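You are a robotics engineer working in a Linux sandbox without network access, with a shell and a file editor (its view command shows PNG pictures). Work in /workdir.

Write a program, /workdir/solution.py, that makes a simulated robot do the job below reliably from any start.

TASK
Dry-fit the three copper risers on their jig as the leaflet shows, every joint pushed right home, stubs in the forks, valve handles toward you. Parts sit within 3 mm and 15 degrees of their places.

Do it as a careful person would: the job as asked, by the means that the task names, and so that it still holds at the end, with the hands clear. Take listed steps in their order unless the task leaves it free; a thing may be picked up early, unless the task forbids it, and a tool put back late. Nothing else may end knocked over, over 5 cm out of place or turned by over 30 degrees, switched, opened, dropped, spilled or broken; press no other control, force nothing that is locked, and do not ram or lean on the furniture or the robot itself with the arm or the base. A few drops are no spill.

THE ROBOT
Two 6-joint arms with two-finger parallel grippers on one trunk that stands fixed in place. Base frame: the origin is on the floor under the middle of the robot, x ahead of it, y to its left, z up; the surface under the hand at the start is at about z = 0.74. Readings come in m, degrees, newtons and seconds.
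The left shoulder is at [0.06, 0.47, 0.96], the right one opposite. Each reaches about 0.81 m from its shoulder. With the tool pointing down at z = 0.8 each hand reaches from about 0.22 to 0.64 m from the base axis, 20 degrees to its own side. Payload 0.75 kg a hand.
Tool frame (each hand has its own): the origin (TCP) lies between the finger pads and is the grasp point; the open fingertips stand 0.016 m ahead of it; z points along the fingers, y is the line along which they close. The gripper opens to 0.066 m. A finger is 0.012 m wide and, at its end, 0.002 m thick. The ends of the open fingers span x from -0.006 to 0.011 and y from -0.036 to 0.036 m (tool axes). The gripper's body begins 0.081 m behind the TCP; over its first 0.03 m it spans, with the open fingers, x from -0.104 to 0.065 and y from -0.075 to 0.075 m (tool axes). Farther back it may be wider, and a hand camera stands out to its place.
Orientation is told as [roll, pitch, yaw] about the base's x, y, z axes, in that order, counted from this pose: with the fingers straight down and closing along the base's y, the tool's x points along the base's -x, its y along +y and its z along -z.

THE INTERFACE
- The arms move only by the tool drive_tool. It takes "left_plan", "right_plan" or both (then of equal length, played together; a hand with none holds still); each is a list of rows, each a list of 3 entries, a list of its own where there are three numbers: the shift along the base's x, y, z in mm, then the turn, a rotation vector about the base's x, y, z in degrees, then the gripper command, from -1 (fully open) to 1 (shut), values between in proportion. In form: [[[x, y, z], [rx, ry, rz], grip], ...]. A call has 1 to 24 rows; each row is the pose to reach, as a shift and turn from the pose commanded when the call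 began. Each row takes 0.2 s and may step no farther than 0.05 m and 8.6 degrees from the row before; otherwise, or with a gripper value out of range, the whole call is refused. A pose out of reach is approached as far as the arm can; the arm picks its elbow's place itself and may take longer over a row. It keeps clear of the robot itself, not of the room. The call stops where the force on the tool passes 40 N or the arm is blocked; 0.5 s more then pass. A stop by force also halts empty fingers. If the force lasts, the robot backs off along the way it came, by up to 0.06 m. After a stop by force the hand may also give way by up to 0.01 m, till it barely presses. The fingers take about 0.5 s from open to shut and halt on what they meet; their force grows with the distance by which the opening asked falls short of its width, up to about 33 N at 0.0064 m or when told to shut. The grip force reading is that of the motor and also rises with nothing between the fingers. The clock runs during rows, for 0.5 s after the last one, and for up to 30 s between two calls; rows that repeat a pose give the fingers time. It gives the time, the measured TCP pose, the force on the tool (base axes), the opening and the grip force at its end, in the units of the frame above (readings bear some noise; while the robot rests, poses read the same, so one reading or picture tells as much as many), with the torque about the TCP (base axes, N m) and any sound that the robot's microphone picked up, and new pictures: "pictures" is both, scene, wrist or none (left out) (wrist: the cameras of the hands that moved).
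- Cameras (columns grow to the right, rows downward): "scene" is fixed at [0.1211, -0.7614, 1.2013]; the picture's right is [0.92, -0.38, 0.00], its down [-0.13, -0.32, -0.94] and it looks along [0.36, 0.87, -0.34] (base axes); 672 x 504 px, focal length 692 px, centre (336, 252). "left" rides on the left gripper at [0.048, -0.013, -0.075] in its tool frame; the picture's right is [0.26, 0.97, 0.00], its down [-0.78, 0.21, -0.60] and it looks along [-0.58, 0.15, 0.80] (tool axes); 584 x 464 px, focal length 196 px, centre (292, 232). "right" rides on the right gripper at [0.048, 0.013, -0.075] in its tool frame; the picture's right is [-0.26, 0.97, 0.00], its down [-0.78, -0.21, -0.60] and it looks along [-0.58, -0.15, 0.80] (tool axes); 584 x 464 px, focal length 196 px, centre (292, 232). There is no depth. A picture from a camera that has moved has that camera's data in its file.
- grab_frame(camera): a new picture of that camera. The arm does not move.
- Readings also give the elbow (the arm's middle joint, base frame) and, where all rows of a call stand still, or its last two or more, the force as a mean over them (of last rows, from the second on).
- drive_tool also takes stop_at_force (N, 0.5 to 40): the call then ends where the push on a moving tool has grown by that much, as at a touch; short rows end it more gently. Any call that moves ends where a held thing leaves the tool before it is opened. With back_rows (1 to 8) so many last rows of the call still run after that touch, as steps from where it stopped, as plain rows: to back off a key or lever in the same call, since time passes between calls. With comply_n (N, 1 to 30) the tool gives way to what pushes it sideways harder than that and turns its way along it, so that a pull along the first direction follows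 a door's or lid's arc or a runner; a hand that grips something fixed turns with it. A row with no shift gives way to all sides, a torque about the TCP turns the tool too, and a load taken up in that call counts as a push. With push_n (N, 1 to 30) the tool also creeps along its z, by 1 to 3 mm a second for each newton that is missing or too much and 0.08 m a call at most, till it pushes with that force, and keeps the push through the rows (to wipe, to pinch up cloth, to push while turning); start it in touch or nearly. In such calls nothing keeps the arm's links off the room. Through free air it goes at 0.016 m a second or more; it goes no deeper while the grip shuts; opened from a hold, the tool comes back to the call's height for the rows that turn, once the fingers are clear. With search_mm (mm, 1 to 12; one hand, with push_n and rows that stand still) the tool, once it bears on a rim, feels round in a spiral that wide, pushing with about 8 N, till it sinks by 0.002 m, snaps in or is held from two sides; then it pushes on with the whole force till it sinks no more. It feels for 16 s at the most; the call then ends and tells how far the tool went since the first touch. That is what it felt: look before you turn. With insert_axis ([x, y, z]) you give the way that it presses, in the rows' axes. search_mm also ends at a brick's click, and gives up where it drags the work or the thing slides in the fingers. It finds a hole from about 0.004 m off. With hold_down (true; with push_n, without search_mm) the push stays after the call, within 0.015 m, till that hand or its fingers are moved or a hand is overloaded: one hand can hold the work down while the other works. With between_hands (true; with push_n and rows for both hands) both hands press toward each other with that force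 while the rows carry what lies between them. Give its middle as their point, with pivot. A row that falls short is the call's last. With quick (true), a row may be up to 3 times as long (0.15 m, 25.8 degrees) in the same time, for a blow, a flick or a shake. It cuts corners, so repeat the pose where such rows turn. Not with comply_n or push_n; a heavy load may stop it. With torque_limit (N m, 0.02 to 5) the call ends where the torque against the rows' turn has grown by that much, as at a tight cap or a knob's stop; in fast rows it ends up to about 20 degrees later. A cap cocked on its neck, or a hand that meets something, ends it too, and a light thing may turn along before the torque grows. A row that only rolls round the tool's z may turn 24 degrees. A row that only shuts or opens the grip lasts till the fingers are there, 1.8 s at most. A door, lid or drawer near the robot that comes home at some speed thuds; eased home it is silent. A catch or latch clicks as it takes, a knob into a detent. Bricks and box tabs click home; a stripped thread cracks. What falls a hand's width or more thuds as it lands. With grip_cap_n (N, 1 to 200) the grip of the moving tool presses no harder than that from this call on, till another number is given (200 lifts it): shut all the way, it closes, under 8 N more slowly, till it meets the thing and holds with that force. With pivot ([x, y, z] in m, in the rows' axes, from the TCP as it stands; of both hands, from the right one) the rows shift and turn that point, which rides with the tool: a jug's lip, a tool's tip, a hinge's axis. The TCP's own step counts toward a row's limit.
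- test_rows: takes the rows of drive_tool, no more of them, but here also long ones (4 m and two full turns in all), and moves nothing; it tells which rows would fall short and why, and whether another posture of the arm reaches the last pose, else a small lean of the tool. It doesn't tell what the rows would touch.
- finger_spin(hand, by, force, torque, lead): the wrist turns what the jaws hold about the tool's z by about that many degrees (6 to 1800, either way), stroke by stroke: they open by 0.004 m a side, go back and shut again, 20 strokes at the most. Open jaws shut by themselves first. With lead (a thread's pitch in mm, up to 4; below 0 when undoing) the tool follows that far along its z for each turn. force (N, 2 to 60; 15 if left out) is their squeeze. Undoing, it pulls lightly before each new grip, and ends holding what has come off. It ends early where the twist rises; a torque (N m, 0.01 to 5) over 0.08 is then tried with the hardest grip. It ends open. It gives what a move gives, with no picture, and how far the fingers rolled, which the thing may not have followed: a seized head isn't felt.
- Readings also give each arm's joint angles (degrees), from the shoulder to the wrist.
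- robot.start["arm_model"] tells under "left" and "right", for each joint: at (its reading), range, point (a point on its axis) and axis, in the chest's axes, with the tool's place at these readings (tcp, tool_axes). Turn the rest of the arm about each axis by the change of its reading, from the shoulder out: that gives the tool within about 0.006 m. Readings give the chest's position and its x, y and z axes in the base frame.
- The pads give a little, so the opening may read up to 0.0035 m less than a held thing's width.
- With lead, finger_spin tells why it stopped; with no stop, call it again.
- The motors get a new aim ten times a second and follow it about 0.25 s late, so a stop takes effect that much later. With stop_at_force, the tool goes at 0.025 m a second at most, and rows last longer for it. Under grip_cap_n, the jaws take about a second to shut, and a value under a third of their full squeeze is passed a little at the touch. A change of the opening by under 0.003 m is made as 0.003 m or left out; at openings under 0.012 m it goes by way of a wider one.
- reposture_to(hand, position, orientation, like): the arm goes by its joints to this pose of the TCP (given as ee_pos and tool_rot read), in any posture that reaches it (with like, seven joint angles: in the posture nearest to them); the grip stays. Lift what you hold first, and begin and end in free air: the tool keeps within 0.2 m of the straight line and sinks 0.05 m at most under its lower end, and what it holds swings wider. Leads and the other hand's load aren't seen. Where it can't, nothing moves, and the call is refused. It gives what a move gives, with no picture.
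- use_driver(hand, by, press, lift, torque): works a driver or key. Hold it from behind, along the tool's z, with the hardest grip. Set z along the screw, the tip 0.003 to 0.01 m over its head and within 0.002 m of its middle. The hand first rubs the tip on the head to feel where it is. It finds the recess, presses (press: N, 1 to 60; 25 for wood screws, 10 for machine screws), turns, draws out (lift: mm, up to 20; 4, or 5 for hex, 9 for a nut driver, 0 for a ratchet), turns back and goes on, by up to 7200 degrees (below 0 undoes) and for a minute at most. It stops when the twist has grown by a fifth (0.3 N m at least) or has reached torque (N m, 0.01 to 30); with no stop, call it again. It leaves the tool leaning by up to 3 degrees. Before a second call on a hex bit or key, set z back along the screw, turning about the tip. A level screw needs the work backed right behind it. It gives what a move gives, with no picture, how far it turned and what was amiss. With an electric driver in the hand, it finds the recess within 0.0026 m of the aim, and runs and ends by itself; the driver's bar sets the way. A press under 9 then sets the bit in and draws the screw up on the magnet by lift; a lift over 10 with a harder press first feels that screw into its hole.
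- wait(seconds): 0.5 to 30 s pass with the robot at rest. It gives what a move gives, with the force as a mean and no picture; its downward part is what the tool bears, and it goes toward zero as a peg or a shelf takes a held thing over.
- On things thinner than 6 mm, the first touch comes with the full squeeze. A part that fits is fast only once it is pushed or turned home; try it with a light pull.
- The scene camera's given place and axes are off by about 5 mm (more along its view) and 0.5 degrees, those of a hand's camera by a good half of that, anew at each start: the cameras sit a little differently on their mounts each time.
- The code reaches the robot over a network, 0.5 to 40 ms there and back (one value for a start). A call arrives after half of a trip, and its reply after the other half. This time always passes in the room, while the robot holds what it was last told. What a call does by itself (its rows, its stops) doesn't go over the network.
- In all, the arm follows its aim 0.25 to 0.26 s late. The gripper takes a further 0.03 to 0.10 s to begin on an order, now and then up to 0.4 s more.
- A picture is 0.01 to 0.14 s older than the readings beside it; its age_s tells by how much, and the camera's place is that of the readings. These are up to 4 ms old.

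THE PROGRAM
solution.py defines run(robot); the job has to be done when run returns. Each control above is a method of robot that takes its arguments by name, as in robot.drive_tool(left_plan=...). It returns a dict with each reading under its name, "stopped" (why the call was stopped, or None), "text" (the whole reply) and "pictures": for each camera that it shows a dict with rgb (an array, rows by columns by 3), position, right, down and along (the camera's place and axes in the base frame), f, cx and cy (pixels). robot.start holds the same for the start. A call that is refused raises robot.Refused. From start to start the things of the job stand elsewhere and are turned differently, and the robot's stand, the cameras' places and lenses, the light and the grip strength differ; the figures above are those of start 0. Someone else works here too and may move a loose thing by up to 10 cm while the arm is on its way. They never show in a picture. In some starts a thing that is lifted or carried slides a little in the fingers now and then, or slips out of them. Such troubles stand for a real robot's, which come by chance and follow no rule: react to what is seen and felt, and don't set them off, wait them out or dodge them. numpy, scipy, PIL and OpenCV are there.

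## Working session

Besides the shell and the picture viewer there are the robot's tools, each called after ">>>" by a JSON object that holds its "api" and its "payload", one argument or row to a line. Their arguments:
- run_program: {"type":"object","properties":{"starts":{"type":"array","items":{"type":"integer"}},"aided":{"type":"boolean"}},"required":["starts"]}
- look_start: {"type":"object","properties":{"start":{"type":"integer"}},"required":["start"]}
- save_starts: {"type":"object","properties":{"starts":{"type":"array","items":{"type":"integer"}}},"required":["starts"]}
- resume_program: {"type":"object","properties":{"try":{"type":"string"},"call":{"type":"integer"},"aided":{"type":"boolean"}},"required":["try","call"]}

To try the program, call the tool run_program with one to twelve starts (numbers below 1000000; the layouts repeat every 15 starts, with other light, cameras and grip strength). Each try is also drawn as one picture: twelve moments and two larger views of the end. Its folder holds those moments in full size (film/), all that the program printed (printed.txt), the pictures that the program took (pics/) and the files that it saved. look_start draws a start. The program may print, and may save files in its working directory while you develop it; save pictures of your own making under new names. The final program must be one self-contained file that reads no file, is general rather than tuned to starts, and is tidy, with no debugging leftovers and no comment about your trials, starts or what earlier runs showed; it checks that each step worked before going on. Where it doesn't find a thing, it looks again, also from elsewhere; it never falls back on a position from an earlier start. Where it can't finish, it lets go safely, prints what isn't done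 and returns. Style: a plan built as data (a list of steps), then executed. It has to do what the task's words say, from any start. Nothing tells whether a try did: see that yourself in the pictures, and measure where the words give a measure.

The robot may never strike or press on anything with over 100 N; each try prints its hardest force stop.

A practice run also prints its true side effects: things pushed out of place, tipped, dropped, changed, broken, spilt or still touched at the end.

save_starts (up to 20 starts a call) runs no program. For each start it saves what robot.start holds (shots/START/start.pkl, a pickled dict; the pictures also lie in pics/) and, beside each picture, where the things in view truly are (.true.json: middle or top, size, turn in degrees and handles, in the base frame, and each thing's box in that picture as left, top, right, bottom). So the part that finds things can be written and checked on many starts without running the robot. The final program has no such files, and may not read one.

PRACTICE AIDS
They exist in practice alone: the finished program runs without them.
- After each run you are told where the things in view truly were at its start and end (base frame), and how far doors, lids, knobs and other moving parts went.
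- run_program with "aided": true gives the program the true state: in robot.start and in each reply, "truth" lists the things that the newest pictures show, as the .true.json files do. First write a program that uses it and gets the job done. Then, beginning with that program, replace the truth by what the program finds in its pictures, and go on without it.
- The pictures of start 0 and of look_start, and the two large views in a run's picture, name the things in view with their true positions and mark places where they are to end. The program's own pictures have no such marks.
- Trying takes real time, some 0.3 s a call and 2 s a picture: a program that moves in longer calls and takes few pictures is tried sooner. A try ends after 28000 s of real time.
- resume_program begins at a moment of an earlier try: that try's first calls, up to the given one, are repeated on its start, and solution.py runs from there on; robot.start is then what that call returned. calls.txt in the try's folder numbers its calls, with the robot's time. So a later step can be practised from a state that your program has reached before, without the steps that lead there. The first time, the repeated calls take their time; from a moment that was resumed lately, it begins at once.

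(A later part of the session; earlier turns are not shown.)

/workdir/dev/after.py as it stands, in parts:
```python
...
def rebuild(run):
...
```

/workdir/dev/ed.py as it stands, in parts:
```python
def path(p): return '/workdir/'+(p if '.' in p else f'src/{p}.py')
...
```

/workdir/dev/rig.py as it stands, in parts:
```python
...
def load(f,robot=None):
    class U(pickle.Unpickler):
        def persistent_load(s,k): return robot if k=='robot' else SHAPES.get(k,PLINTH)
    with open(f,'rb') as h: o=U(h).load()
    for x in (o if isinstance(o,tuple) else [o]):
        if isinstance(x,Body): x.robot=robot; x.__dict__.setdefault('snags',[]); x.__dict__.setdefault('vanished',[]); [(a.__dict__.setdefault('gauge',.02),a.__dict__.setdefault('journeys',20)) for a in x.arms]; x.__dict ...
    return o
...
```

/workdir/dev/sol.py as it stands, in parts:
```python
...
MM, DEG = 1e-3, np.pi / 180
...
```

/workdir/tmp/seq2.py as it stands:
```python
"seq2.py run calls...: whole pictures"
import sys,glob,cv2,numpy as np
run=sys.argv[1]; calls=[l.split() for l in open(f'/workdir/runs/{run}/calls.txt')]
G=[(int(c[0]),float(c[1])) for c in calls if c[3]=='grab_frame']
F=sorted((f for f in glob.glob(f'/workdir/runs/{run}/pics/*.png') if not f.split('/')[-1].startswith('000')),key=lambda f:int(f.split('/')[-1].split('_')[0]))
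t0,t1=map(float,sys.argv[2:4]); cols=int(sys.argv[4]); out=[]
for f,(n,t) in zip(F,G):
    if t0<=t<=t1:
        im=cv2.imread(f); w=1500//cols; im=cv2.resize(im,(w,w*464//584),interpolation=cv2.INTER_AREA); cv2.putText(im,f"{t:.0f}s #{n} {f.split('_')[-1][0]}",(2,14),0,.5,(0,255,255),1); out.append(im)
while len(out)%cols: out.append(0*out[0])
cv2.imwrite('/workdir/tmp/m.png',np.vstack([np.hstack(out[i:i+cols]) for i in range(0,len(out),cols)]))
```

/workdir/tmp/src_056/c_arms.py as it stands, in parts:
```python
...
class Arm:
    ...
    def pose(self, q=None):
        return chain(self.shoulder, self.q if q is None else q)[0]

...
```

```bash
cd /workdir; grep -i -E "medium|short|valve" runs/056_start108/*.txt | grep -v printed | head -20; ls runs/056_start108; python3 - <<E
import json,glob
for f in glob.glob('/workdir/shots/108/pics/*scene*.true.json')+glob.glob('/workdir/shots/108/*scene*.true.json'):
    d=json.load(open(f)); print(f); print(str(d)[:1500])
E
```

```text
calls.txt
film
film.png
pics
printed.txt
solution.py
/workdir/shots/108/pics/000_scene.true.json
{'time_s': 0.0, 'things': [{'name': 'medium cut tube', 'centre': [0.408, 0.122, 0.778], 'size': [0.016, 0.016, 0.065], 'yaw': 90.0, 'tilt': 0, 'foot_top_z': [0.746, 0.811], 'box': [284, 323, 296, 356]}, {'name': 'medium cut tube', 'centre': [0.456, 0.168, 0.778], 'size': [0.016, 0.016, 0.065], 'yaw': 90.0, 'tilt': 0, 'foot_top_z': [0.746, 0.811], 'box': [247, 338, 260, 373]}, {'name': 'medium cut tube', 'centre': [0.504, 0.122, 0.778], 'size': [0.016, 0.016, 0.065], 'yaw': 90.0, 'tilt': 0, 'foot_top_z': [0.746, 0.811], 'box': [224, 321, 236, 354]}, {'name': 'bright copper tee', 'centre': [0.328, 0.077, 0.749], 'size': [0.017, 0.033, 0.05], 'yaw': 174.0, 'tilt': 90, 'foot_top_z': [0.74, 0.757], 'box':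 [330, 332, 353, 357]}, {'name': 'bright copper tee', 'centre': [0.371, -0.265, 0.749], 'size': [0.017, 0.033, 0.05], 'yaw': -176.0, 'tilt': 90, 'foot_top_z': [0.74, 0.757], 'box': [325, 250, 340, 266]}, {'name': 'bright copper elbow', 'centre': [0.407, -0.018, 0.749], 'size': [0.017, 0.037, 0.037], 'yaw': 154.0, 'tilt': 90, 'foot_top_z': [0.74, 0.757], 'box': [294, 305, 313, 323]}, {'name': 'long cut tube', 'centre': [0.614, -0.269, 0.748], 'size': [0.016, 0.016, 0.095], 'yaw': -14.0, 'tilt': 90, 'foot_top_z': [0.74, 0.756], 'box': [214, 243, 240, 266]}, {'name': 'bright end cap', 'centre': [0.275, 0.129, 0.747], 'size': [0.017, 0.017, 0.015], 'yaw': 118.0, 'tilt': 0, 'foot_top_z': [0.74, 0.755], 'box': [369, 359, 380, 373]}, {'name': 'long cut tube', 'centre': [0.514, -0.245, 0.
```

```bash
cd /workdir; python3 tmp/seq.py 056_start108 540 -50 905 1430 1700 70 6
```

```text
28
```

View /workdir/tmp/m.png

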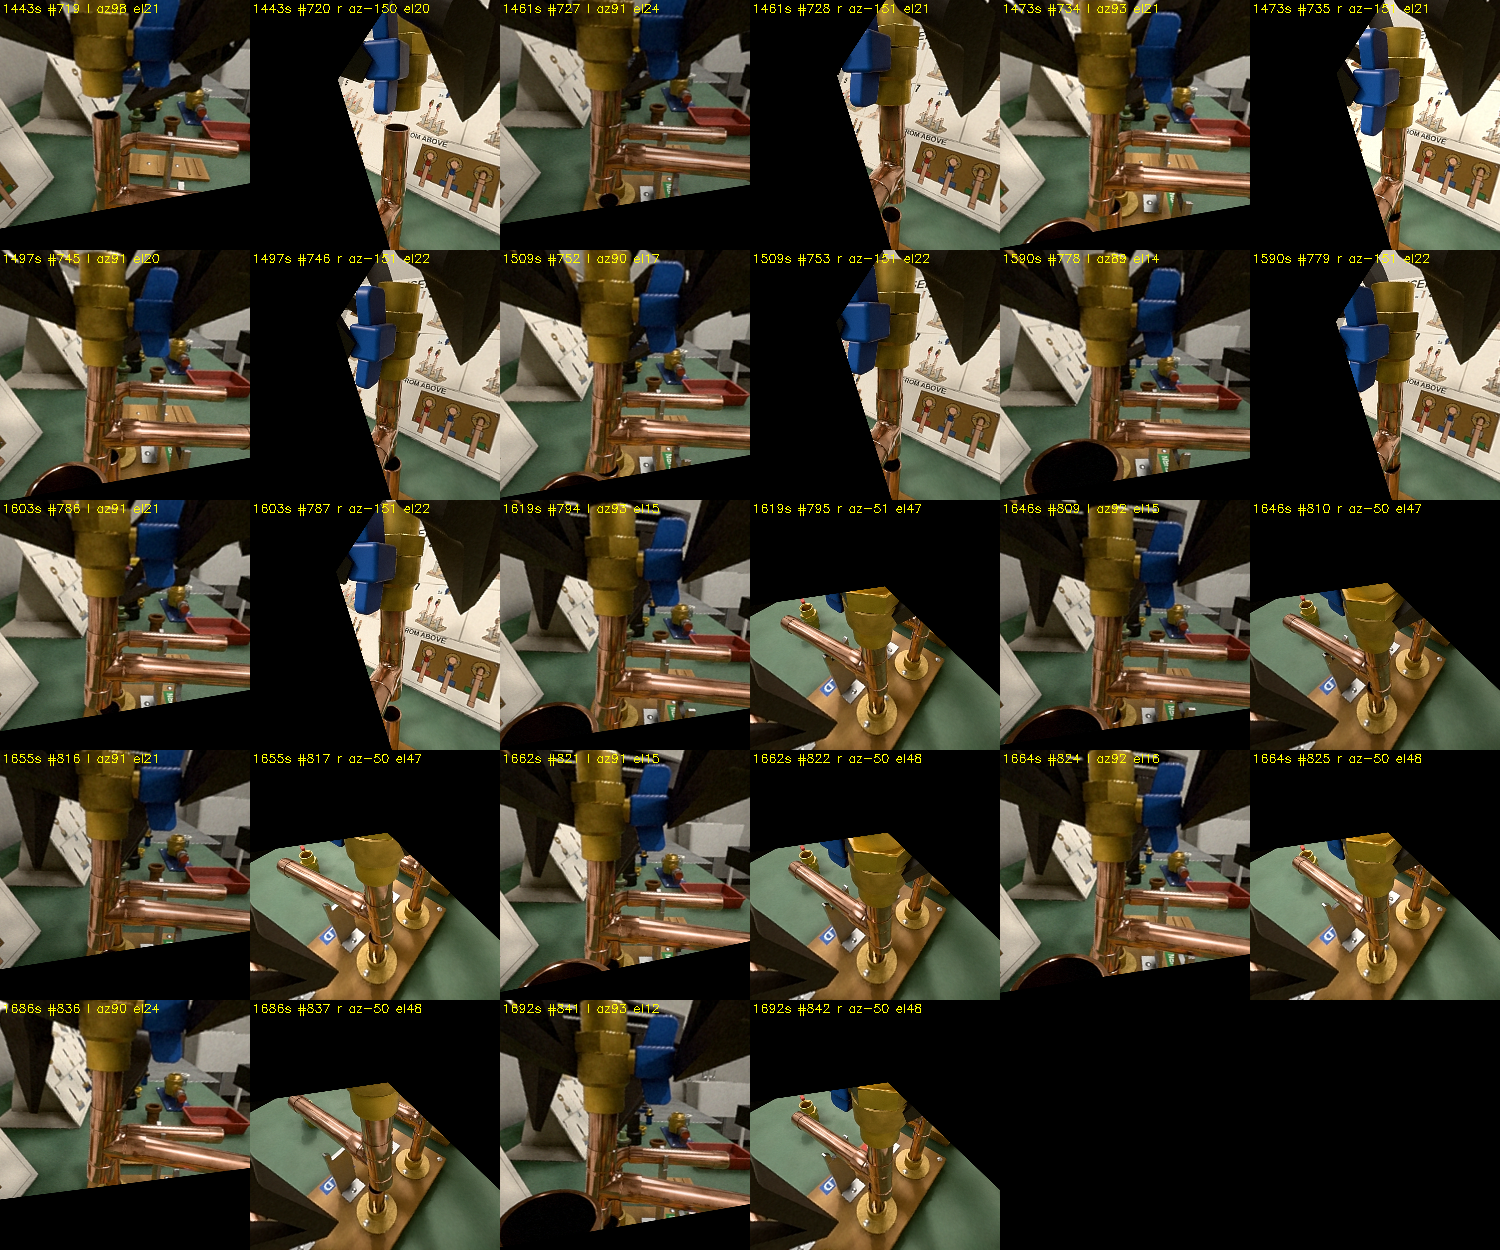

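```bash
cd /workdir; sed -n 715,760p runs/056_start108/calls.txt | cut -c1-260; cat src/c_arms.py | sed -n 100,255p
```

```text
715 1429.8 s drive_tool
716 1432.5 s drive_tool
717 1437.9 s drive_tool
718 1443.0 s drive_tool
719 1443.0 s grab_frame
720 1443.0 s grab_frame
721 1446.1 s drive_tool
722 1449.4 s drive_tool
723 1453.4 s drive_tool
724 1456.9 s drive_tool
725 1460.0 s drive_tool
726 1461.2 s drive_tool
727 1461.2 s grab_frame
728 1461.2 s grab_frame
729 1463.9 s drive_tool
730 1465.2 s drive_tool
731 1467.6 s drive_tool
732 1470.0 s drive_tool
733 1473.0 s drive_tool
734 1473.0 s grab_frame
735 1473.0 s grab_frame
736 1475.4 s drive_tool
737 1478.1 s drive_tool
738 1480.3 s drive_tool
739 1482.9 s drive_tool
740 1485.4 s drive_tool
741 1488.1 s drive_tool
742 1490.9 s drive_tool
743 1494.2 s drive_tool
744 1496.7 s drive_tool
745 1496.7 s grab_frame
746 1496.8 s grab_frame
747 1501.1 s drive_tool
748 1502.6 s drive_tool
749 1506.7 s drive_tool
750 1508.2 s drive_tool
751 1509.3 s drive_tool
752 1509.3 s grab_frame
753 1509.3 s grab_frame
754 1513.0 s drive_tool
755 1518.4 s drive_tool
756 1523.7 s drive_tool
757 1526.2 s drive_tool
758 1530.8 s drive_tool
759 1532.9 s drive_tool
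760 1535.7 s drive_tool
        """Postures along the straight line to the tool frame T."""
        A = self.pose()
        x = twist_between(A, T)
        n = int(max(norm(x[:3]) / (8 * MM), norm(x[3:]) / (4 * DEG))) + 1
        path = self.solve(np.array([twisted(A, x * (i + 1) / n) for i in range(n)]))
        if not np.abs(np.diff(np.vstack([self.q, path]), axis=0)).max() < 45 * DEG:
            raise Trouble(f"the {self.name} arm cannot follow a straight line there")
        return path

    def trim(self, start, T, point, axis, slack):
        """A posture close by that puts a point of the tool as T does. Stiff joints stay put where they can."""
        across = np.eye(3) - np.outer(axis, axis)
        W = block_diag(across / (0.25 * MM) + np.outer(axis, axis) / slack, (across + 0.25 * np.outer(axis, axis)) / DEG)
        options = []
        for moving in itertools.product((False, True), repeat=3):
            q, use = start.copy(), np.array(moving + (True,) * 3)
            for _ in range(3):
                A = self.pose(q)
                miss = W @ np.r_[apply(T, point) - apply(A, point), twist_between(A, T)[3:]]
                J = (W @ self.jacobian(q, point))[:, use]
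                damping = 1 / (8 * DEG) ** 2
                step = np.linalg.solve(J.T @ J + damping * np.eye(use.sum()), J.T @ miss + damping * (start - q)[use])
                q[use] += step
            options.append((((miss - J @ step) ** 2).sum() + np.dot(moving, (1, 1, 2.5)), q))
        return min(options, key=lambda option: option[0])[1]

    def paced(self, path, pace):
        """Postures along a path, one for each row, that ease in and out."""
        knots = np.vstack([self.q, path])
        count = (np.abs(np.diff(knots, axis=0)).max(1) / (2 * DEG)).astype(int) + 1
        fine = np.vstack([knots[:1]] + [np.linspace(a, b, n + 1)[1:] for a, b, n in zip(knots, knots[1:], count)])
        T = self.pose(fine)
        steps = np.max([norm(np.diff(T[:, :3, 3], axis=0)) / pace,
                        norm(to_rotvec(T[1:, :3, :3] @ np.swapaxes(T[:-1, :3, :3], 1, 2))) / min(7 * DEG, pace / 0.15),
                        np.abs(np.diff(fine, axis=0)).max(1) / (10 * DEG)], axis=0)
        s = np.r_[0, np.cumsum(steps + 1e-9)]
        n = int(s[-1] + min(s[-1], 1)) + 1
        speed = np.minimum(np.minimum(np.arange(1, n + 1) / 1.5, np.arange(n, 0, -1) / 2.5), 1)
        at = np.cumsum(speed) / speed.sum() * s[-1]
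        return np.stack([np.interp(at, s, column) for column in fine.T], 1)

    def schedule(self, path, pace, push=None):
        """Aims that make the joints follow a path against their friction, and then exert a push or come to ease."""
        rows, slow = self.paced(path, pace), pace < 20 * MM
        driven = np.abs(rows - self.q).max(0) > 0.02 * DEG
        self.excess *= np.exp(-np.abs(rows - self.q).max() / (30 * DEG))
        lead = self.aim + self.sag(self.counted) - self.counted
        friction, aims = self.friction(rows[-1]), []
        ease = ~driven * np.clip(lead + self.excess, -friction - 0.1 * DEG, friction + 0.1 * DEG) - self.excess
        if push is not None:
            ease = ease + self.jacobian(rows[-1], push[1])[:3].T @ push[0] / STIFFNESS

        def add(q, way, rate, until=np.inf):
            nonlocal lead
            while True:
                gap = ease + friction * way * driven - lead
                lead = lead + gap / max(1, np.abs(gap).max() / rate)
                aims.append(q - self.offset - self.sag(q - self.offset) + lead)
                if np.abs(gap).max() - rate <= until:
                    return

        way = np.sign(rows[0] - self.q)
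        if slow and driven[1:3].any():
            add(self.q, way, 0.5 * DEG, 0.2 * DEG)
        for before, q in zip([self.q, *rows], rows):
            way = np.where(np.abs(q - before) > 1e-5, np.sign(q - before), way)
            add(q, way, 0.8 * DEG)
        if driven[:3].any():
            add(rows[-1], way, 0.5 * DEG, 0)
        if push is None:
            for nudge in (1, -1, 0):
                add(rows[-1], 0, 0.35 * DEG)
                aims[-1] += slow * nudge * NUDGE
        return np.array(aims), driven

    def stir(self, q, point, axis, radii):
        """Changes of aim that circle a point of the tool round an axis, by the joints that move easily."""
        J, ease = self.jacobian(q, point), np.array([0.25, 0, 0, 1, 1, 1])
        A = np.vstack([np.linalg.svd(axis[None])[2][1:] @ J[:3], 0.3 * axis @ J[:3], 0.02 * J[3:]]) * ease
        phase = np.arange(len(radii)) + RNG.uniform(0, 2 * np.pi)
        circle = np.c_[np.cos(phase), np.sin(phase)] * np.array(radii)[:, None] * MM
        changes = ease * (np.linalg.solve(A.T @ A + 0.015 ** 2 * np.eye(6), A.T)[:, :2] @ circle.T).T
        return changes + (ease > 0) * np.clip(3 * np.diff(changes, axis=0, prepend=0), -FRICTION, FRICTION)


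class Body:
    """Both arms, and the calls that move them."""

    def __init__(self, robot):
        self.robot, self.clock = robot, robot.start["clock"]
        self.left, self.right = self.arms = [Arm(name, robot.start) for name in ("left", "right")]

    def other(self, arm):
        return self.left if arm is self.right else self.right

    def report(self, *words):
        print(f"{self.clock:4.0f} s:", *words)

    def play(self, aims):
        """Send rows of aims to the robot."""
        count = max(map(len, aims.values()))
        for first in range(0, count, 24):
            plans, ends = {}, {}
            for arm, rows in aims.items():
                rows = rows[np.minimum(np.arange(first, min(first + 24, count)), len(rows) - 1)]
                ends[arm], twists = rows[-1].copy(), [twist_between(arm.pose(arm.aim), T) for T in arm.pose(rows)]
                plans[arm.name + "_plan"] = [[(x[:3] / MM).tolist(), (x[3:] / DEG).tolist(), 1 - 2 * arm.opening / OPEN]
                                             for x in twists]
            try:
                reply = self.robot.drive_tool(**plans)
            except self.robot.Refused as refusal:
                raise Trouble(f"the robot refuses a move ({refusal})") from None
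            self.clock = reply["clock"]
            for arm in self.arms:
                arm.aim = ends.get(arm, arm.aim)
                arm.read(reply)
            stop = reply["stopped"] or next((key for key in reply if "out of reach" in key), None)
            if stop:
                for arm in aims:
                    arm.guess_aim()
                raise Trouble(stop)
            if any(arm.held and not arm.holds() for arm in aims):
                raise Trouble("a part has slipped from the fingers")

    def move(self, paths, pace=30 * MM, free=True):
        """Follow joint paths at `pace` per row."""
        plans, starts = {arm: arm.schedule(path, pace) for arm, path in paths.items()}, {arm: arm.q for arm in paths}
        self.play({arm: aims for arm, (aims, _) in plans.items()})
        for arm, path in paths.items() if free else ():
            arm.learn(plans[arm][1] * (arm.q - np.atleast_2d(path)[-1]), np.abs(arm.q - starts[arm]).max() > 30 * DEG)

    def slide(self, arm, T, pace=12 * MM, free=True):
        self.move({arm: arm.line(T)}, pace, free)

    def settle(self, arm, T, point, axis, within, slack):
        """Trim the arm till a point of the tool is where T puts it, `within` across an axis and `slack` along it."""
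        for _ in range(4):
            miss, askew = apply(T, point) - apply(arm.pose(), point), norm(twist_between(arm.pose(), T)[3:])
            if norm(np.cross(miss, axis)) < within and abs(miss @ axis) < slack and askew < 3 * DEG:
                return
            self.move({arm: arm.trim(arm.q, T, point, axis, slack)}, 4 * MM)

    def push(self, arm, T, axis, force, radii=()):
        """Move the held part or the fingertips against an axis to where the tool frame T puts it, add a force, then stir."""
        tip = arm.grip[:3, 3] if arm.held else FINGERTIP
        end = arm.trim(arm.q, T, tip, axis, 0.5 * MM)
        aims = arm.schedule([end], 2.5 * MM, (-force * axis, tip))[0]
        self.play({arm: np.vstack([aims, aims[-1] + arm.stir(end, tip, axis, (*radii, 0))])})

    def ease(self, arm):
        """Take the load off the joints where they stand."""
        self.play({arm: np.linspace(arm.aim, arm.counted - arm.sag(arm.counted), 4)[1:]})

    def set_jaws(self, arm, opening):
        arm.opening = opening
        self.play({arm: np.tile(arm.aim, (2, 1))})
```

```bash
cd /workdir; cat > tmp/a1.py <<E
import sys; sys.path.insert(0,'/workdir/dev')
from after import *
j,view,I,G=rebuild('056_start108')
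for n in (705,719,720,727,728,734,745,752,778,786,794,809,816,821,824,836,841):
    if n in I:
        v=view(I[n]); a=v.arm
        print(n,a.name,np.round(v.counted/DEG,1),np.round(a.pose(v.counted+a.offset)[:3,3]/MM,1),np.round(a.pose(v.counted+a.offset)[:3,2],2),np.round(a.pose(v.counted+a.offset)[:3,1],2))
print(j.places['cold','blue valve'][:3,3])
E
OMP_NUM_THREADS=1 python3 tmp/a1.py; sed -n 1,100p src/c_arms.py
```

```text
719 left [-34.8  54.7  42.2 -59.7  54.8  78.3] [533.7 -34.6 943.5] [ 0.   -0.86 -0.51] [ 1.    0.01 -0.01]
720 right [ 43.4  30.3  89.8 -58.3  27.7 121.1] [ 541.9 -114.4  905.7] [ 0.74  0.17 -0.65] [0.28 0.8  0.53]
727 left [-33.5  65.4  19.3 -55.1  69.4  71.7] [534.5 -30.3 948.1] [-0.11 -0.84 -0.53] [ 0.99 -0.12 -0.01]
728 right [ 43.4  30.3  89.6 -58.6  27.6 121.4] [ 542.9 -113.2  907.7] [ 0.74  0.17 -0.65] [0.28 0.8  0.53]
734 left [-34.3  63.6  23.9 -52.5  66.3  70.9] [534.9 -32.4 935.8] [-0.08 -0.82 -0.57] [ 1.   -0.08 -0.01]
745 left [-34.2  65.6  20.1 -52.1  67.9  70.6] [536.2 -31.9 933.9] [-0.08 -0.82 -0.57] [ 1.  -0.1 -0. ]
752 left [-33.1  67.3  18.6 -57.1  69.8  73.6] [534.2 -30.  934.8] [-0.13 -0.85 -0.51] [ 0.99 -0.14 -0.02]
778 left [-32.7  68.3  18.4 -59.5  69.7  76.8] [535.1 -29.9 931.6] [-0.14 -0.86 -0.49] [ 0.99 -0.16  0.  ]
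786 left [-33.2  62.4  26.9 -58.   66.1  76.6] [535.  -29.3 943.9] [-0.1  -0.85 -0.51] [ 0.99 -0.12 -0.  ]
794 left [-33.5  61.5  31.5 -60.6  64.   79.7] [530.5 -32.2 932.5] [-0.11 -0.86 -0.49] [ 0.99 -0.12 -0.02]
809 left [-33.6  62.5  29.4 -59.5  64.3  79.8] [532.2 -33.5 931.6] [-0.1  -0.86 -0.5 ] [ 0.99 -0.13  0.01]
816 left [-33.2  62.6  27.1 -60.2  65.7  78.2] [533.5 -32.5 946. ] [-0.11 -0.87 -0.48] [ 0.99 -0.13  0.  ]
821 left [-33.3  63.6  27.8 -61.4  63.9  78.5] [537.1 -34.9 934. ] [-0.1  -0.88 -0.47] [ 0.99 -0.1  -0.01]
824 left [-33.3  63.3  27.8 -60.3  65.9  78.9] [531.6 -31.9 934.3] [-0.12 -0.86 -0.49] [ 0.99 -0.14 -0.01]
836 left [-32.9  64.3  22.7 -61.   68.3  78.5] [532.8 -31.8 954.9] [-0.13 -0.88 -0.46] [ 0.99 -0.16  0.02]
841 left [-32.9  58.5  39.2 -66.1  59.9  86.7] [533.5 -29.1 933.2] [-0.08 -0.89 -0.44] [ 1.   -0.09  0.01]
[ 0.54 -0.05  0.89]


# ---------------------------------------------------------------- driving soft joints

STIFFNESS = np.array([95.0, 265, 300, 67, 120, 30])
FRICTION = np.radians([0.26, 0.09, 0.36, 0.08, 0.06, 0.27])
GEAR_LOSS = np.array([0, 0.53, 0, 0, 0, 0])
MOMENTS = (4.8, 2.7, 0.57)
NUDGE = np.radians([0, 0, 0, 0, 0, 2.0])
PARK = np.radians([0, -20, 100, 0, 80, 0])


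class Arm:
    """One arm. `q` is where its joints truly stand, `aim` what the robot has been told, as it counts them."""

    def __init__(self, name, reading):
        self.name, self.sign = name, 1 if name == "right" else -1
        self.shoulder = np.array([0.06, -0.47 * self.sign, 0.96])
        self.offset, self.mount, self.excess = np.zeros((3, 6))
        self.opening, self.gauge, self.held, self.grip, self.grasp, self.bias = OPEN, OPEN, None, None, None, np.eye(4)
        self.read(reading)
        self.guess_aim()
        picture = reading["pictures"][name]
        axes = Rotation.from_matrix(np.array([picture[key] for key in ("right", "down", "along")]).T).as_matrix()
        self.lens = inv(self.read_pose) @ frame(axes, picture["position"])

    def read(self, reading):
        def get(key):
            return np.array(reading[f"{self.name}_{key}"], float)

        coarse = np.radians(get("joint angles"))[[0, 1, 3, 4, 5, 6]] * [self.sign, 1, 1, self.sign, 1, self.sign]
        R = Rotation.from_euler("xyz", get("tool_rot"), degrees=True).as_matrix() @ leaning(0, 0, 0)
        self.read_pose = frame(R, get("ee_pos"))
        self.counted = coarse
        J = self.jacobian(coarse) / np.array([0.1 * MM] * 3 + [0.04 * DEG] * 3)[:, None]
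        miss = twist_between(self.pose(coarse), self.read_pose) / np.array([0.1 * MM] * 3 + [0.04 * DEG] * 3)
        self.counted = coarse + np.linalg.solve(J.T @ J + np.eye(6) / (0.04 * DEG) ** 2, J.T @ miss)
        self.width = float(get("width"))
        if self.held:
            self.held.T = self.pose() @ self.grip

    def guess_aim(self):
        """Reckon from the readings what the robot aims at: at the start, and after it has stopped a call."""
        self.aim, self.journeys = self.counted - 0.8 * self.sag(self.counted), 0

    def learn(self, overshoot, far):
        """A move through free air has overshot its goal. The mean over long moves tells how far off the aim was guessed."""
        self.journeys += far
        drift = far * overshoot / (self.journeys + 1)
        self.aim = self.aim + drift
        self.excess = np.clip(self.excess + 0.35 * np.clip(overshoot - drift, -0.6 * DEG, 0.6 * DEG), -DEG, DEG)

    @property
    def q(self):
        return self.counted + self.offset

    def holds(self):
        """Whether the jaws are still kept apart by the part they took."""
        return bool(self.held) and self.width > 0.5 * self.gauge

    def slip(self):
        """How far the held part has shifted and turned in the jaws, in the tool's axes."""
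        return twist_between(np.eye(4), self.grip @ self.held.shape.grasps.tool[self.grasp])

    def pose(self, q=None):
        return chain(self.shoulder, self.q if q is None else q)[0]

    def camera(self, q=None):
        return self.pose(q) @ twisted(self.lens, self.mount)

    def movers(self, q, opening, load=True):
        """The shapes of forearm, gripper and load, with their frames in the postures q."""
        T, points, axes = chain(self.shoulder, q)
        along, across = axes[..., 3, :], axes[..., 4, :]
        forearm = frame(np.stack([along, across, np.cross(along, across)], -1), points[..., 3, :])
        return hand(T, opening) + [(FOREARM, forearm)] + ([(self.held.shape, T @ self.grip)] if load and self.held else [])

    def things(self, q=None):
        return [Thing(self.name, shape, T) for shape, T in self.movers(self.q if q is None else q, self.width, False)]

    def solve(self, T):
        return inverse(self.shoulder, T)

    def jacobian(self, q, point=(0, 0, 0)):
        T, points, axes = chain(self.shoulder, q)
        return np.vstack([np.cross(axes, apply(T, point) - points).T, axes.T])

    def sag(self, q):
        """How far the arm's weight bends each joint."""
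        T, points, axes = chain(self.shoulder, q)
        links = (points[..., 2, :] - points[..., 1, :], points[..., 3, :] - points[..., 2, :], T[..., :3, 2])
        return sum(moment * (axes * np.cross(unit(link), -Z)[..., None, :]).sum(-1) * (np.arange(6) < joints)
                   for link, moment, joints in zip(links, MOMENTS, (2, 3, 6))) / STIFFNESS

    def friction(self, q):
        """How far each joint's aim has to lead it before it moves."""
        return FRICTION + GEAR_LOSS * np.abs(self.sag(q))

    def line(self, T):
        """Postures along the straight line to the tool frame T."""
```

```bash
cd /workdir; cat runs/056_start110/printed.txt | cut -c1-150 | head -120; python3 - <<E
import json,glob
d=json.load(open('/workdir/shots/110/pics/000_scene.true.json'))
for t in d['things']: print(t['name'],t['centre'],t['yaw'],t['tilt'])
E
```

```text
   0 s: survey
 167 s: tow
 167 s: make_room
 167 s: mount medium tube of the cold riser
 248 s: mount medium tube of the hot riser
 322 s: mount medium tube of the return riser
 430 s: mount tee of the cold riser
 540 s: mount tee of the hot riser
 560 s: Trouble: a blue valve is not where it was
 748 s: make_room
 748 s: mount tee of the hot riser
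 899 s: mount elbow of the return riser
1003 s: make_room
1003 s: mount long tube of the cold riser
1125 s: mount long tube of the hot riser
1249 s: mount long tube of the return riser
1349 s: mount cap of the cold riser
1417 s: mount cap of the hot riser
1555 s: mount cap of the return riser
1626 s: review cap of the return riser
1648 s: mount short tube of the cold riser
1702 s: mount short tube of the hot riser
1763 s: mount blue valve of the cold riser
1763 s: Trouble: no blue valve is to be found
1961 s: make_room
1961 s: mount blue valve of the cold riser
2004 s: Trouble: a blue valve is turned otherwise than the map had it
2004 s: make_room
2004 s: mount blue valve of the cold riser
2206 s: Trouble: a blue valve is turned otherwise than the map had it
2206 s: make_room
2206 s: mount blue valve of the cold riser
2249 s: Trouble: a blue valve is turned otherwise than the map had it
2249 s: make_room
2249 s: mount blue valve of the cold riser
2313 s: Trouble: a blue valve is turned otherwise than the map had it
2313 s: make_room
2313 s: mount blue valve of the cold riser
2567 s: Trouble: the blue valve does not come to hand
2567 s: make_room
2567 s: mount blue valve of the cold riser
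2607 s: Trouble: left hand out of reach, approached as far as the arm can
2607 s: make_room
2607 s: mount blue valve of the cold riser
2631 s: Trouble: a blue valve is not where it was
2663 s: make_room
Not done: mount blue valve of the cold riser
Not done: mount red valve of the hot riser
Not done: mount arrester of the cold riser
Not done: mount arrester of the hot riser
Not done: review blue valve of the cold riser
Not done: review red valve of the hot riser
Not done: review arrester of the cold riser
Not done: review arrester of the hot riser
Not done: review cap of the cold riser
Not done: review cap of the hot riser
Not done: review cap of the return riser
medium cut tube [0.508, 0.222, 0.778] 90.0 0
medium cut tube [0.556, 0.268, 0.778] 90.0 0
medium cut tube [0.604, 0.222, 0.778] 90.0 0
bright copper tee [0.422, 0.128, 0.749] -142.0 90
bright copper tee [0.413, -0.131, 0.749] 177.0 90
bright copper elbow [0.478, 0.053, 0.749] 171.0 90
long cut tube [0.677, -0.165, 0.748] -11.0 90
bright end cap [0.517, 0.306, 0.747] 143.0 0
long cut tube [0.59, -0.14, 0.754] 0.0 90
bright end cap [0.423, -0.186, 0.747] -77.0 0
long cut tube [0.526, -0.142, 0.754] 14.0 90
bright end cap [0.445, -0.041, 0.747] -143.0 0
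short cut tube [0.463, 0.326, 0.762] -16.0 0
short cut tube [0.42, 0.229, 0.762] -154.0 0
red-handled ball valve [0.48, -0.098, 0.765] 167.0 0
water hammer arrester [0.388, 0.335, 0.78] 104.0 0
```

View /workdir/runs/056_start110/film.png

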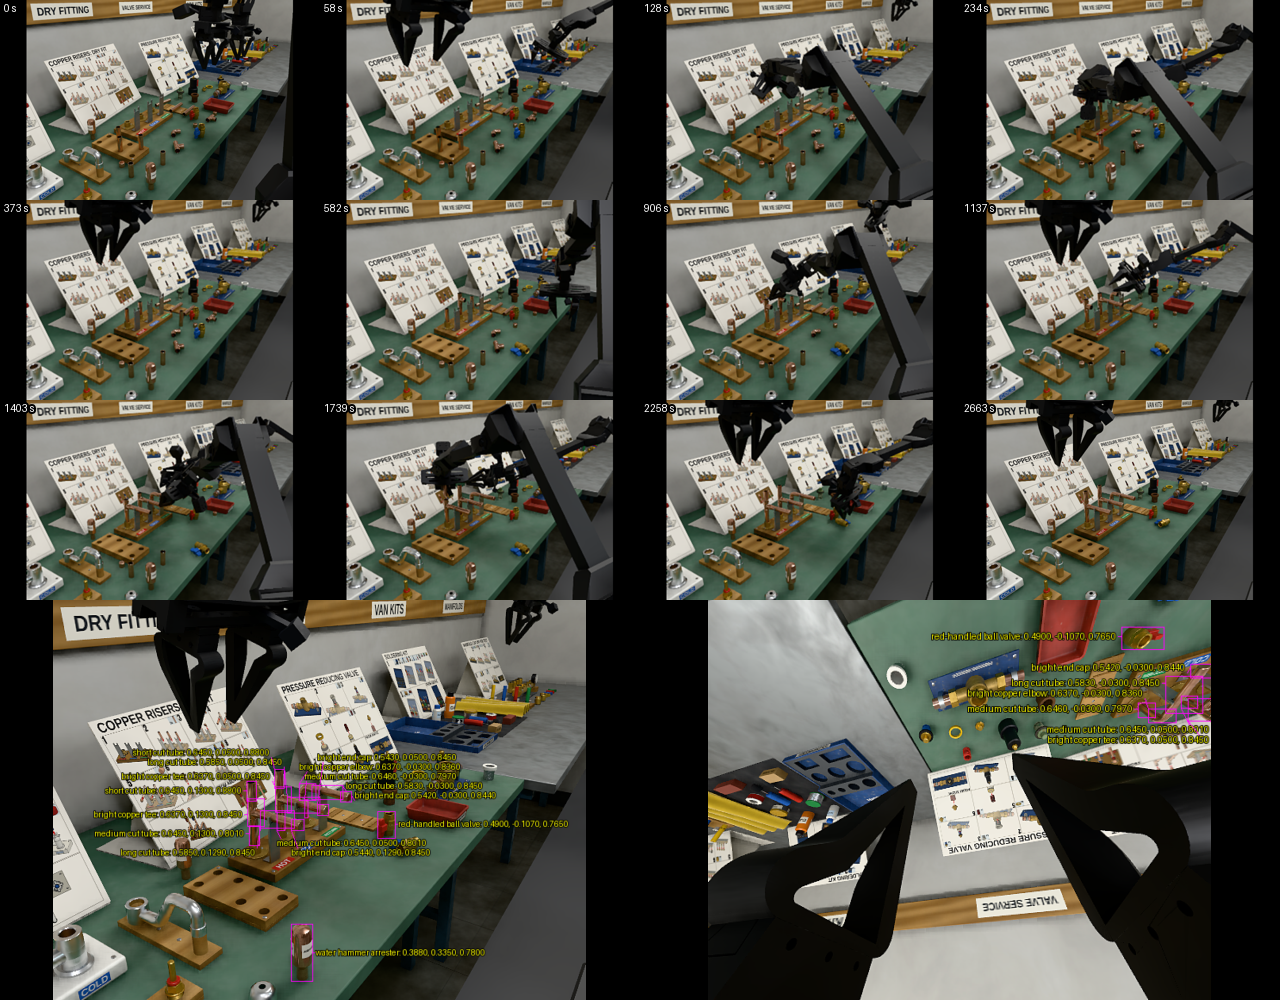

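```bash
cd /workdir; python3 tmp/seq.py 056_start110 420 100 755 420 760 110 6; tail -12 runs/056_start110/printed.txt | cut -c1-200 | head -3
```

```text
12
2663 s: make_room
Not done: mount blue valve of the cold riser
Not done: mount red valve of the hot riser
```

View /workdir/tmp/m.png

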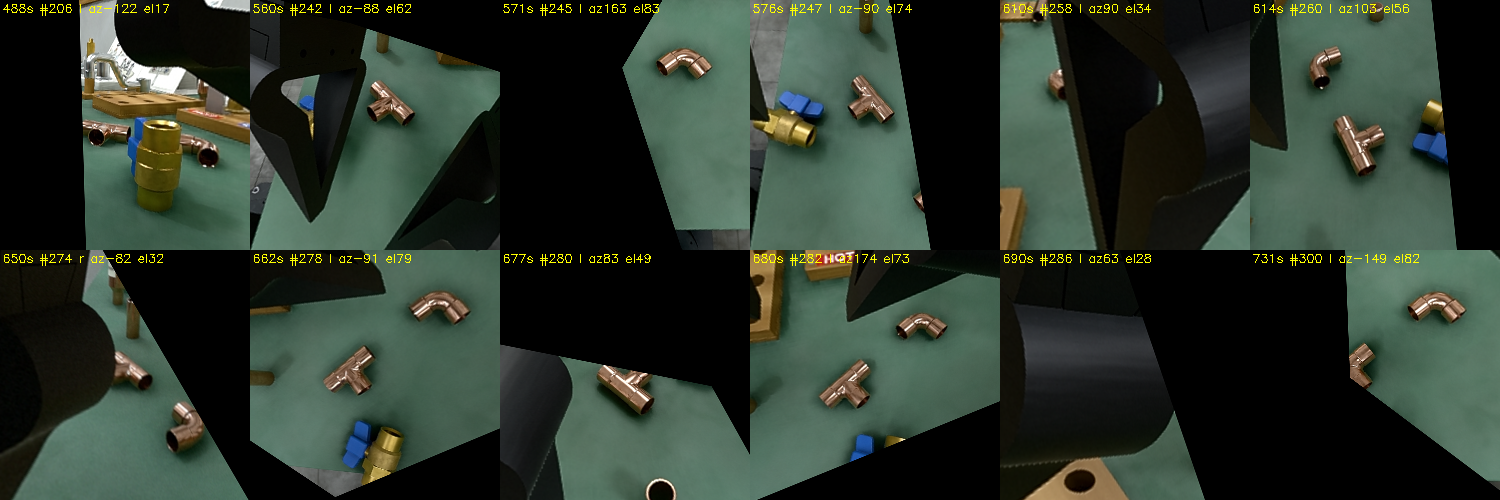

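```bash
cd /workdir; python3 tmp/seq2.py 056_start110 425 580 4; sed -n 186,247p runs/056_start110/calls.txt | awk '{printf "%s:%s:%s ",$1,$2,substr($4,1,1)}'
```

```text
186:430.4:g 187:440.7:d 188:442.3:d 189:443.2:d 190:449.5:d 191:452.3:d 192:452.3:g 193:455.1:d 194:456.2:d 195:458.9:d 196:464.1:d 197:466.9:d 198:469.2:d 199:470.4:d 200:471.5:d 201:474.4:d 202:479.8:d 203:480.7:d 204:486.2:d 205:487.7:d 206:487.7:g 207:490.5:d 208:492.7:d 209:494.8:d 210:495.9:d 211:498.6:d 212:504.0:d 213:509.5:d 214:514.3:d 215:514.3:g 216:514.3:g 217:516.8:d 218:519.0:d 219:520.3:d 220:522.4:d 221:524.8:d 222:524.8:g 223:524.8:g 224:527.4:d 225:527.4:g 226:527.4:g 227:530.5:d 228:532.4:d 229:534.6:d 230:534.6:g 231:534.6:g 232:535.9:d 233:537.1:d 234:539.8:d 235:539.8:g 236:539.8:g 237:547.9:d 238:552.6:d 239:553.8:d 240:559.5:d 241:560.4:d 242:560.4:g 243:566.1:d 244:571.2:d 245:571.3:g 246:576.3:d 247:576.3:g 
```

View /workdir/tmp/m.png

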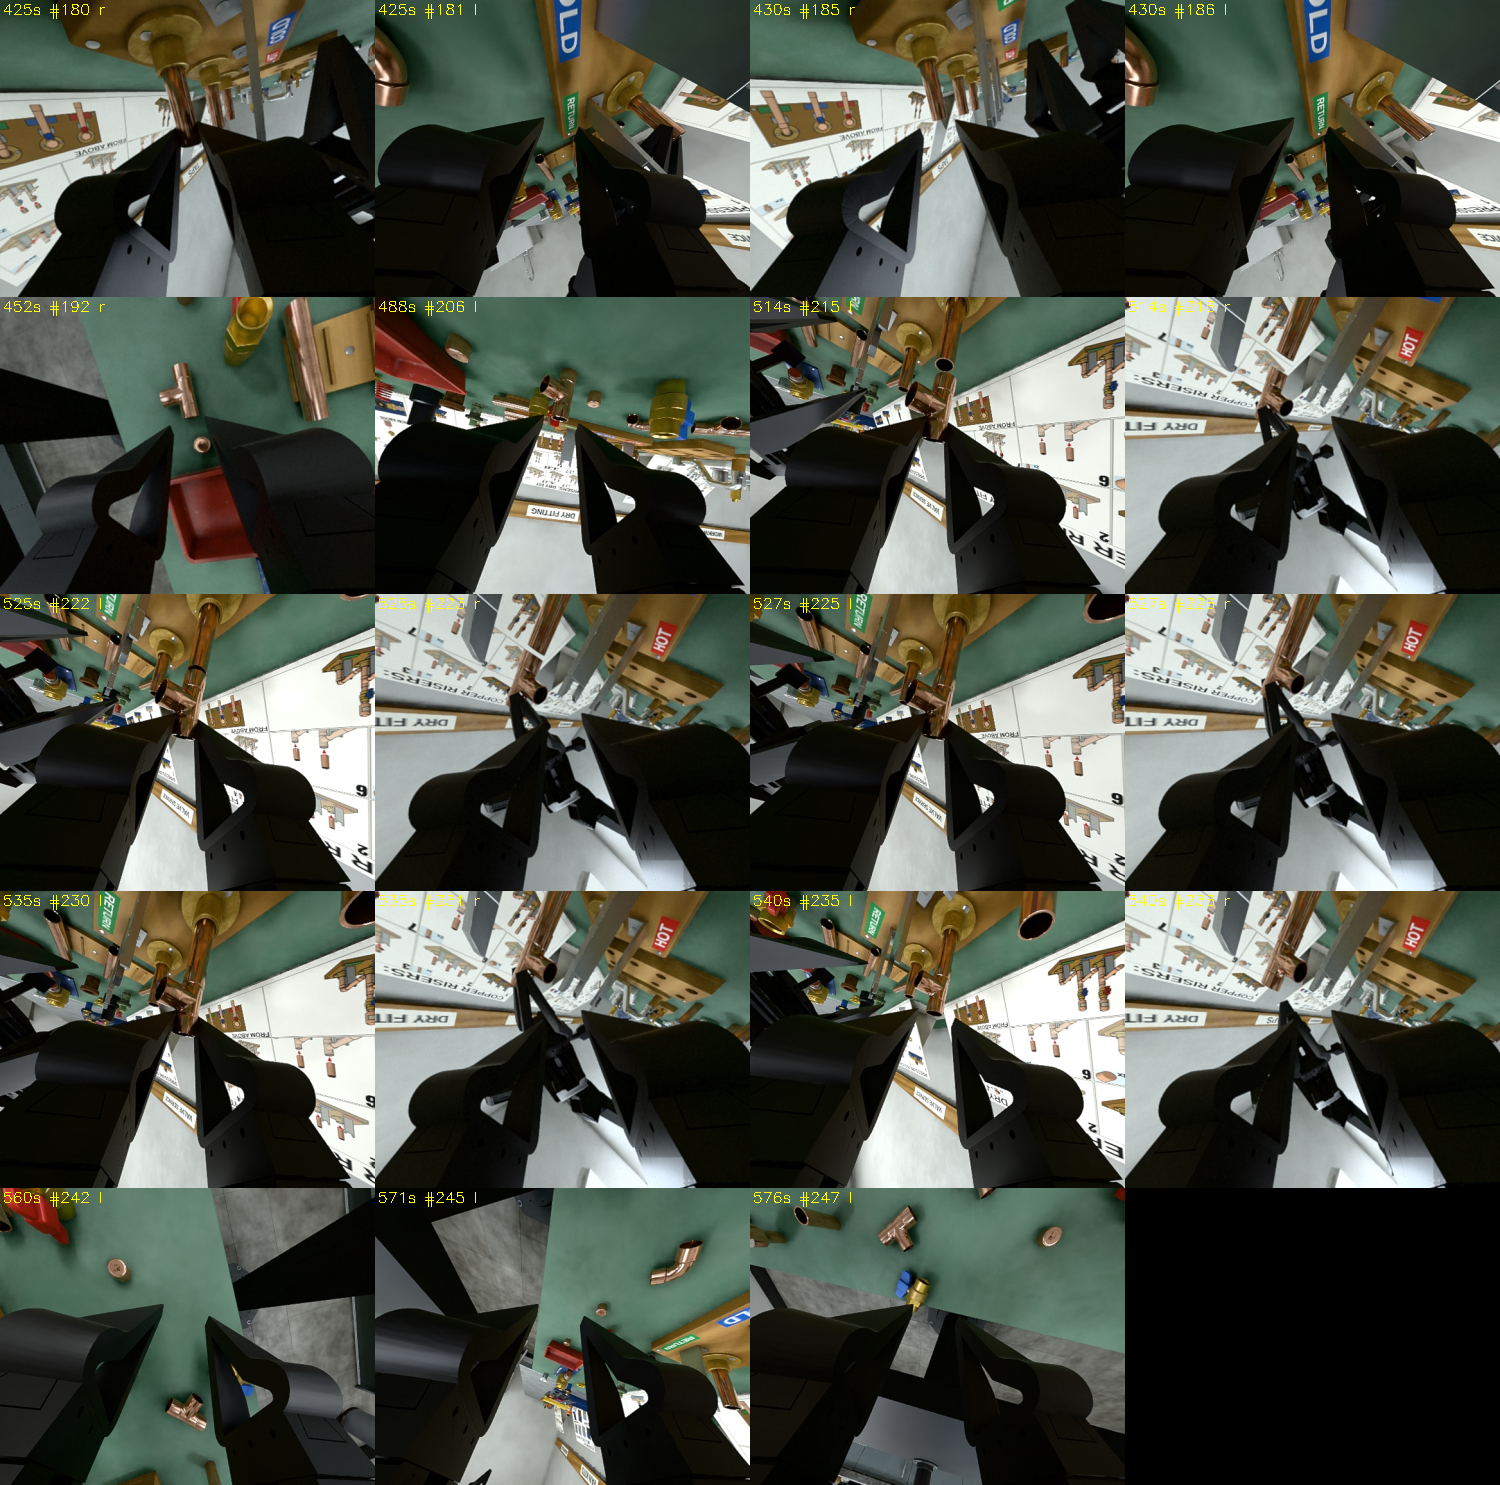

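```bash
cd /workdir; python3 tmp/seq2.py 056_start110 1962 2640 5; grep -n grab runs/056_start110/calls.txt | awk '$2>1950{printf "%s:%s ",$1,$2}'
```

```text
915:915:1970.4 929:929:2004.5 933:933:2014.0 946:946:2040.6 964:964:2073.2 982:982:2106.6 1000:1000:2140.3 1018:1018:2172.7 1036:1036:2206.4 1039:1039:2212.7 1055:1055:2248.6 1059:1059:2257.9 1071:1071:2282.8 1086:1086:2313.3 1091:1091:2328.1 1105:1105:2361.2 1120:1120:2389.1 1136:1136:2418.1 1151:1151:2445.4 1168:1168:2475.8 1186:1186:2508.1 1202:1202:2537.3 1222:1222:2580.0 1234:1234:2604.6 1241:1241:2621.8 1250:1250:2642.7 1252:1252:2645.5 1254:1254:2647.8 1256:1256:2650.3 
```

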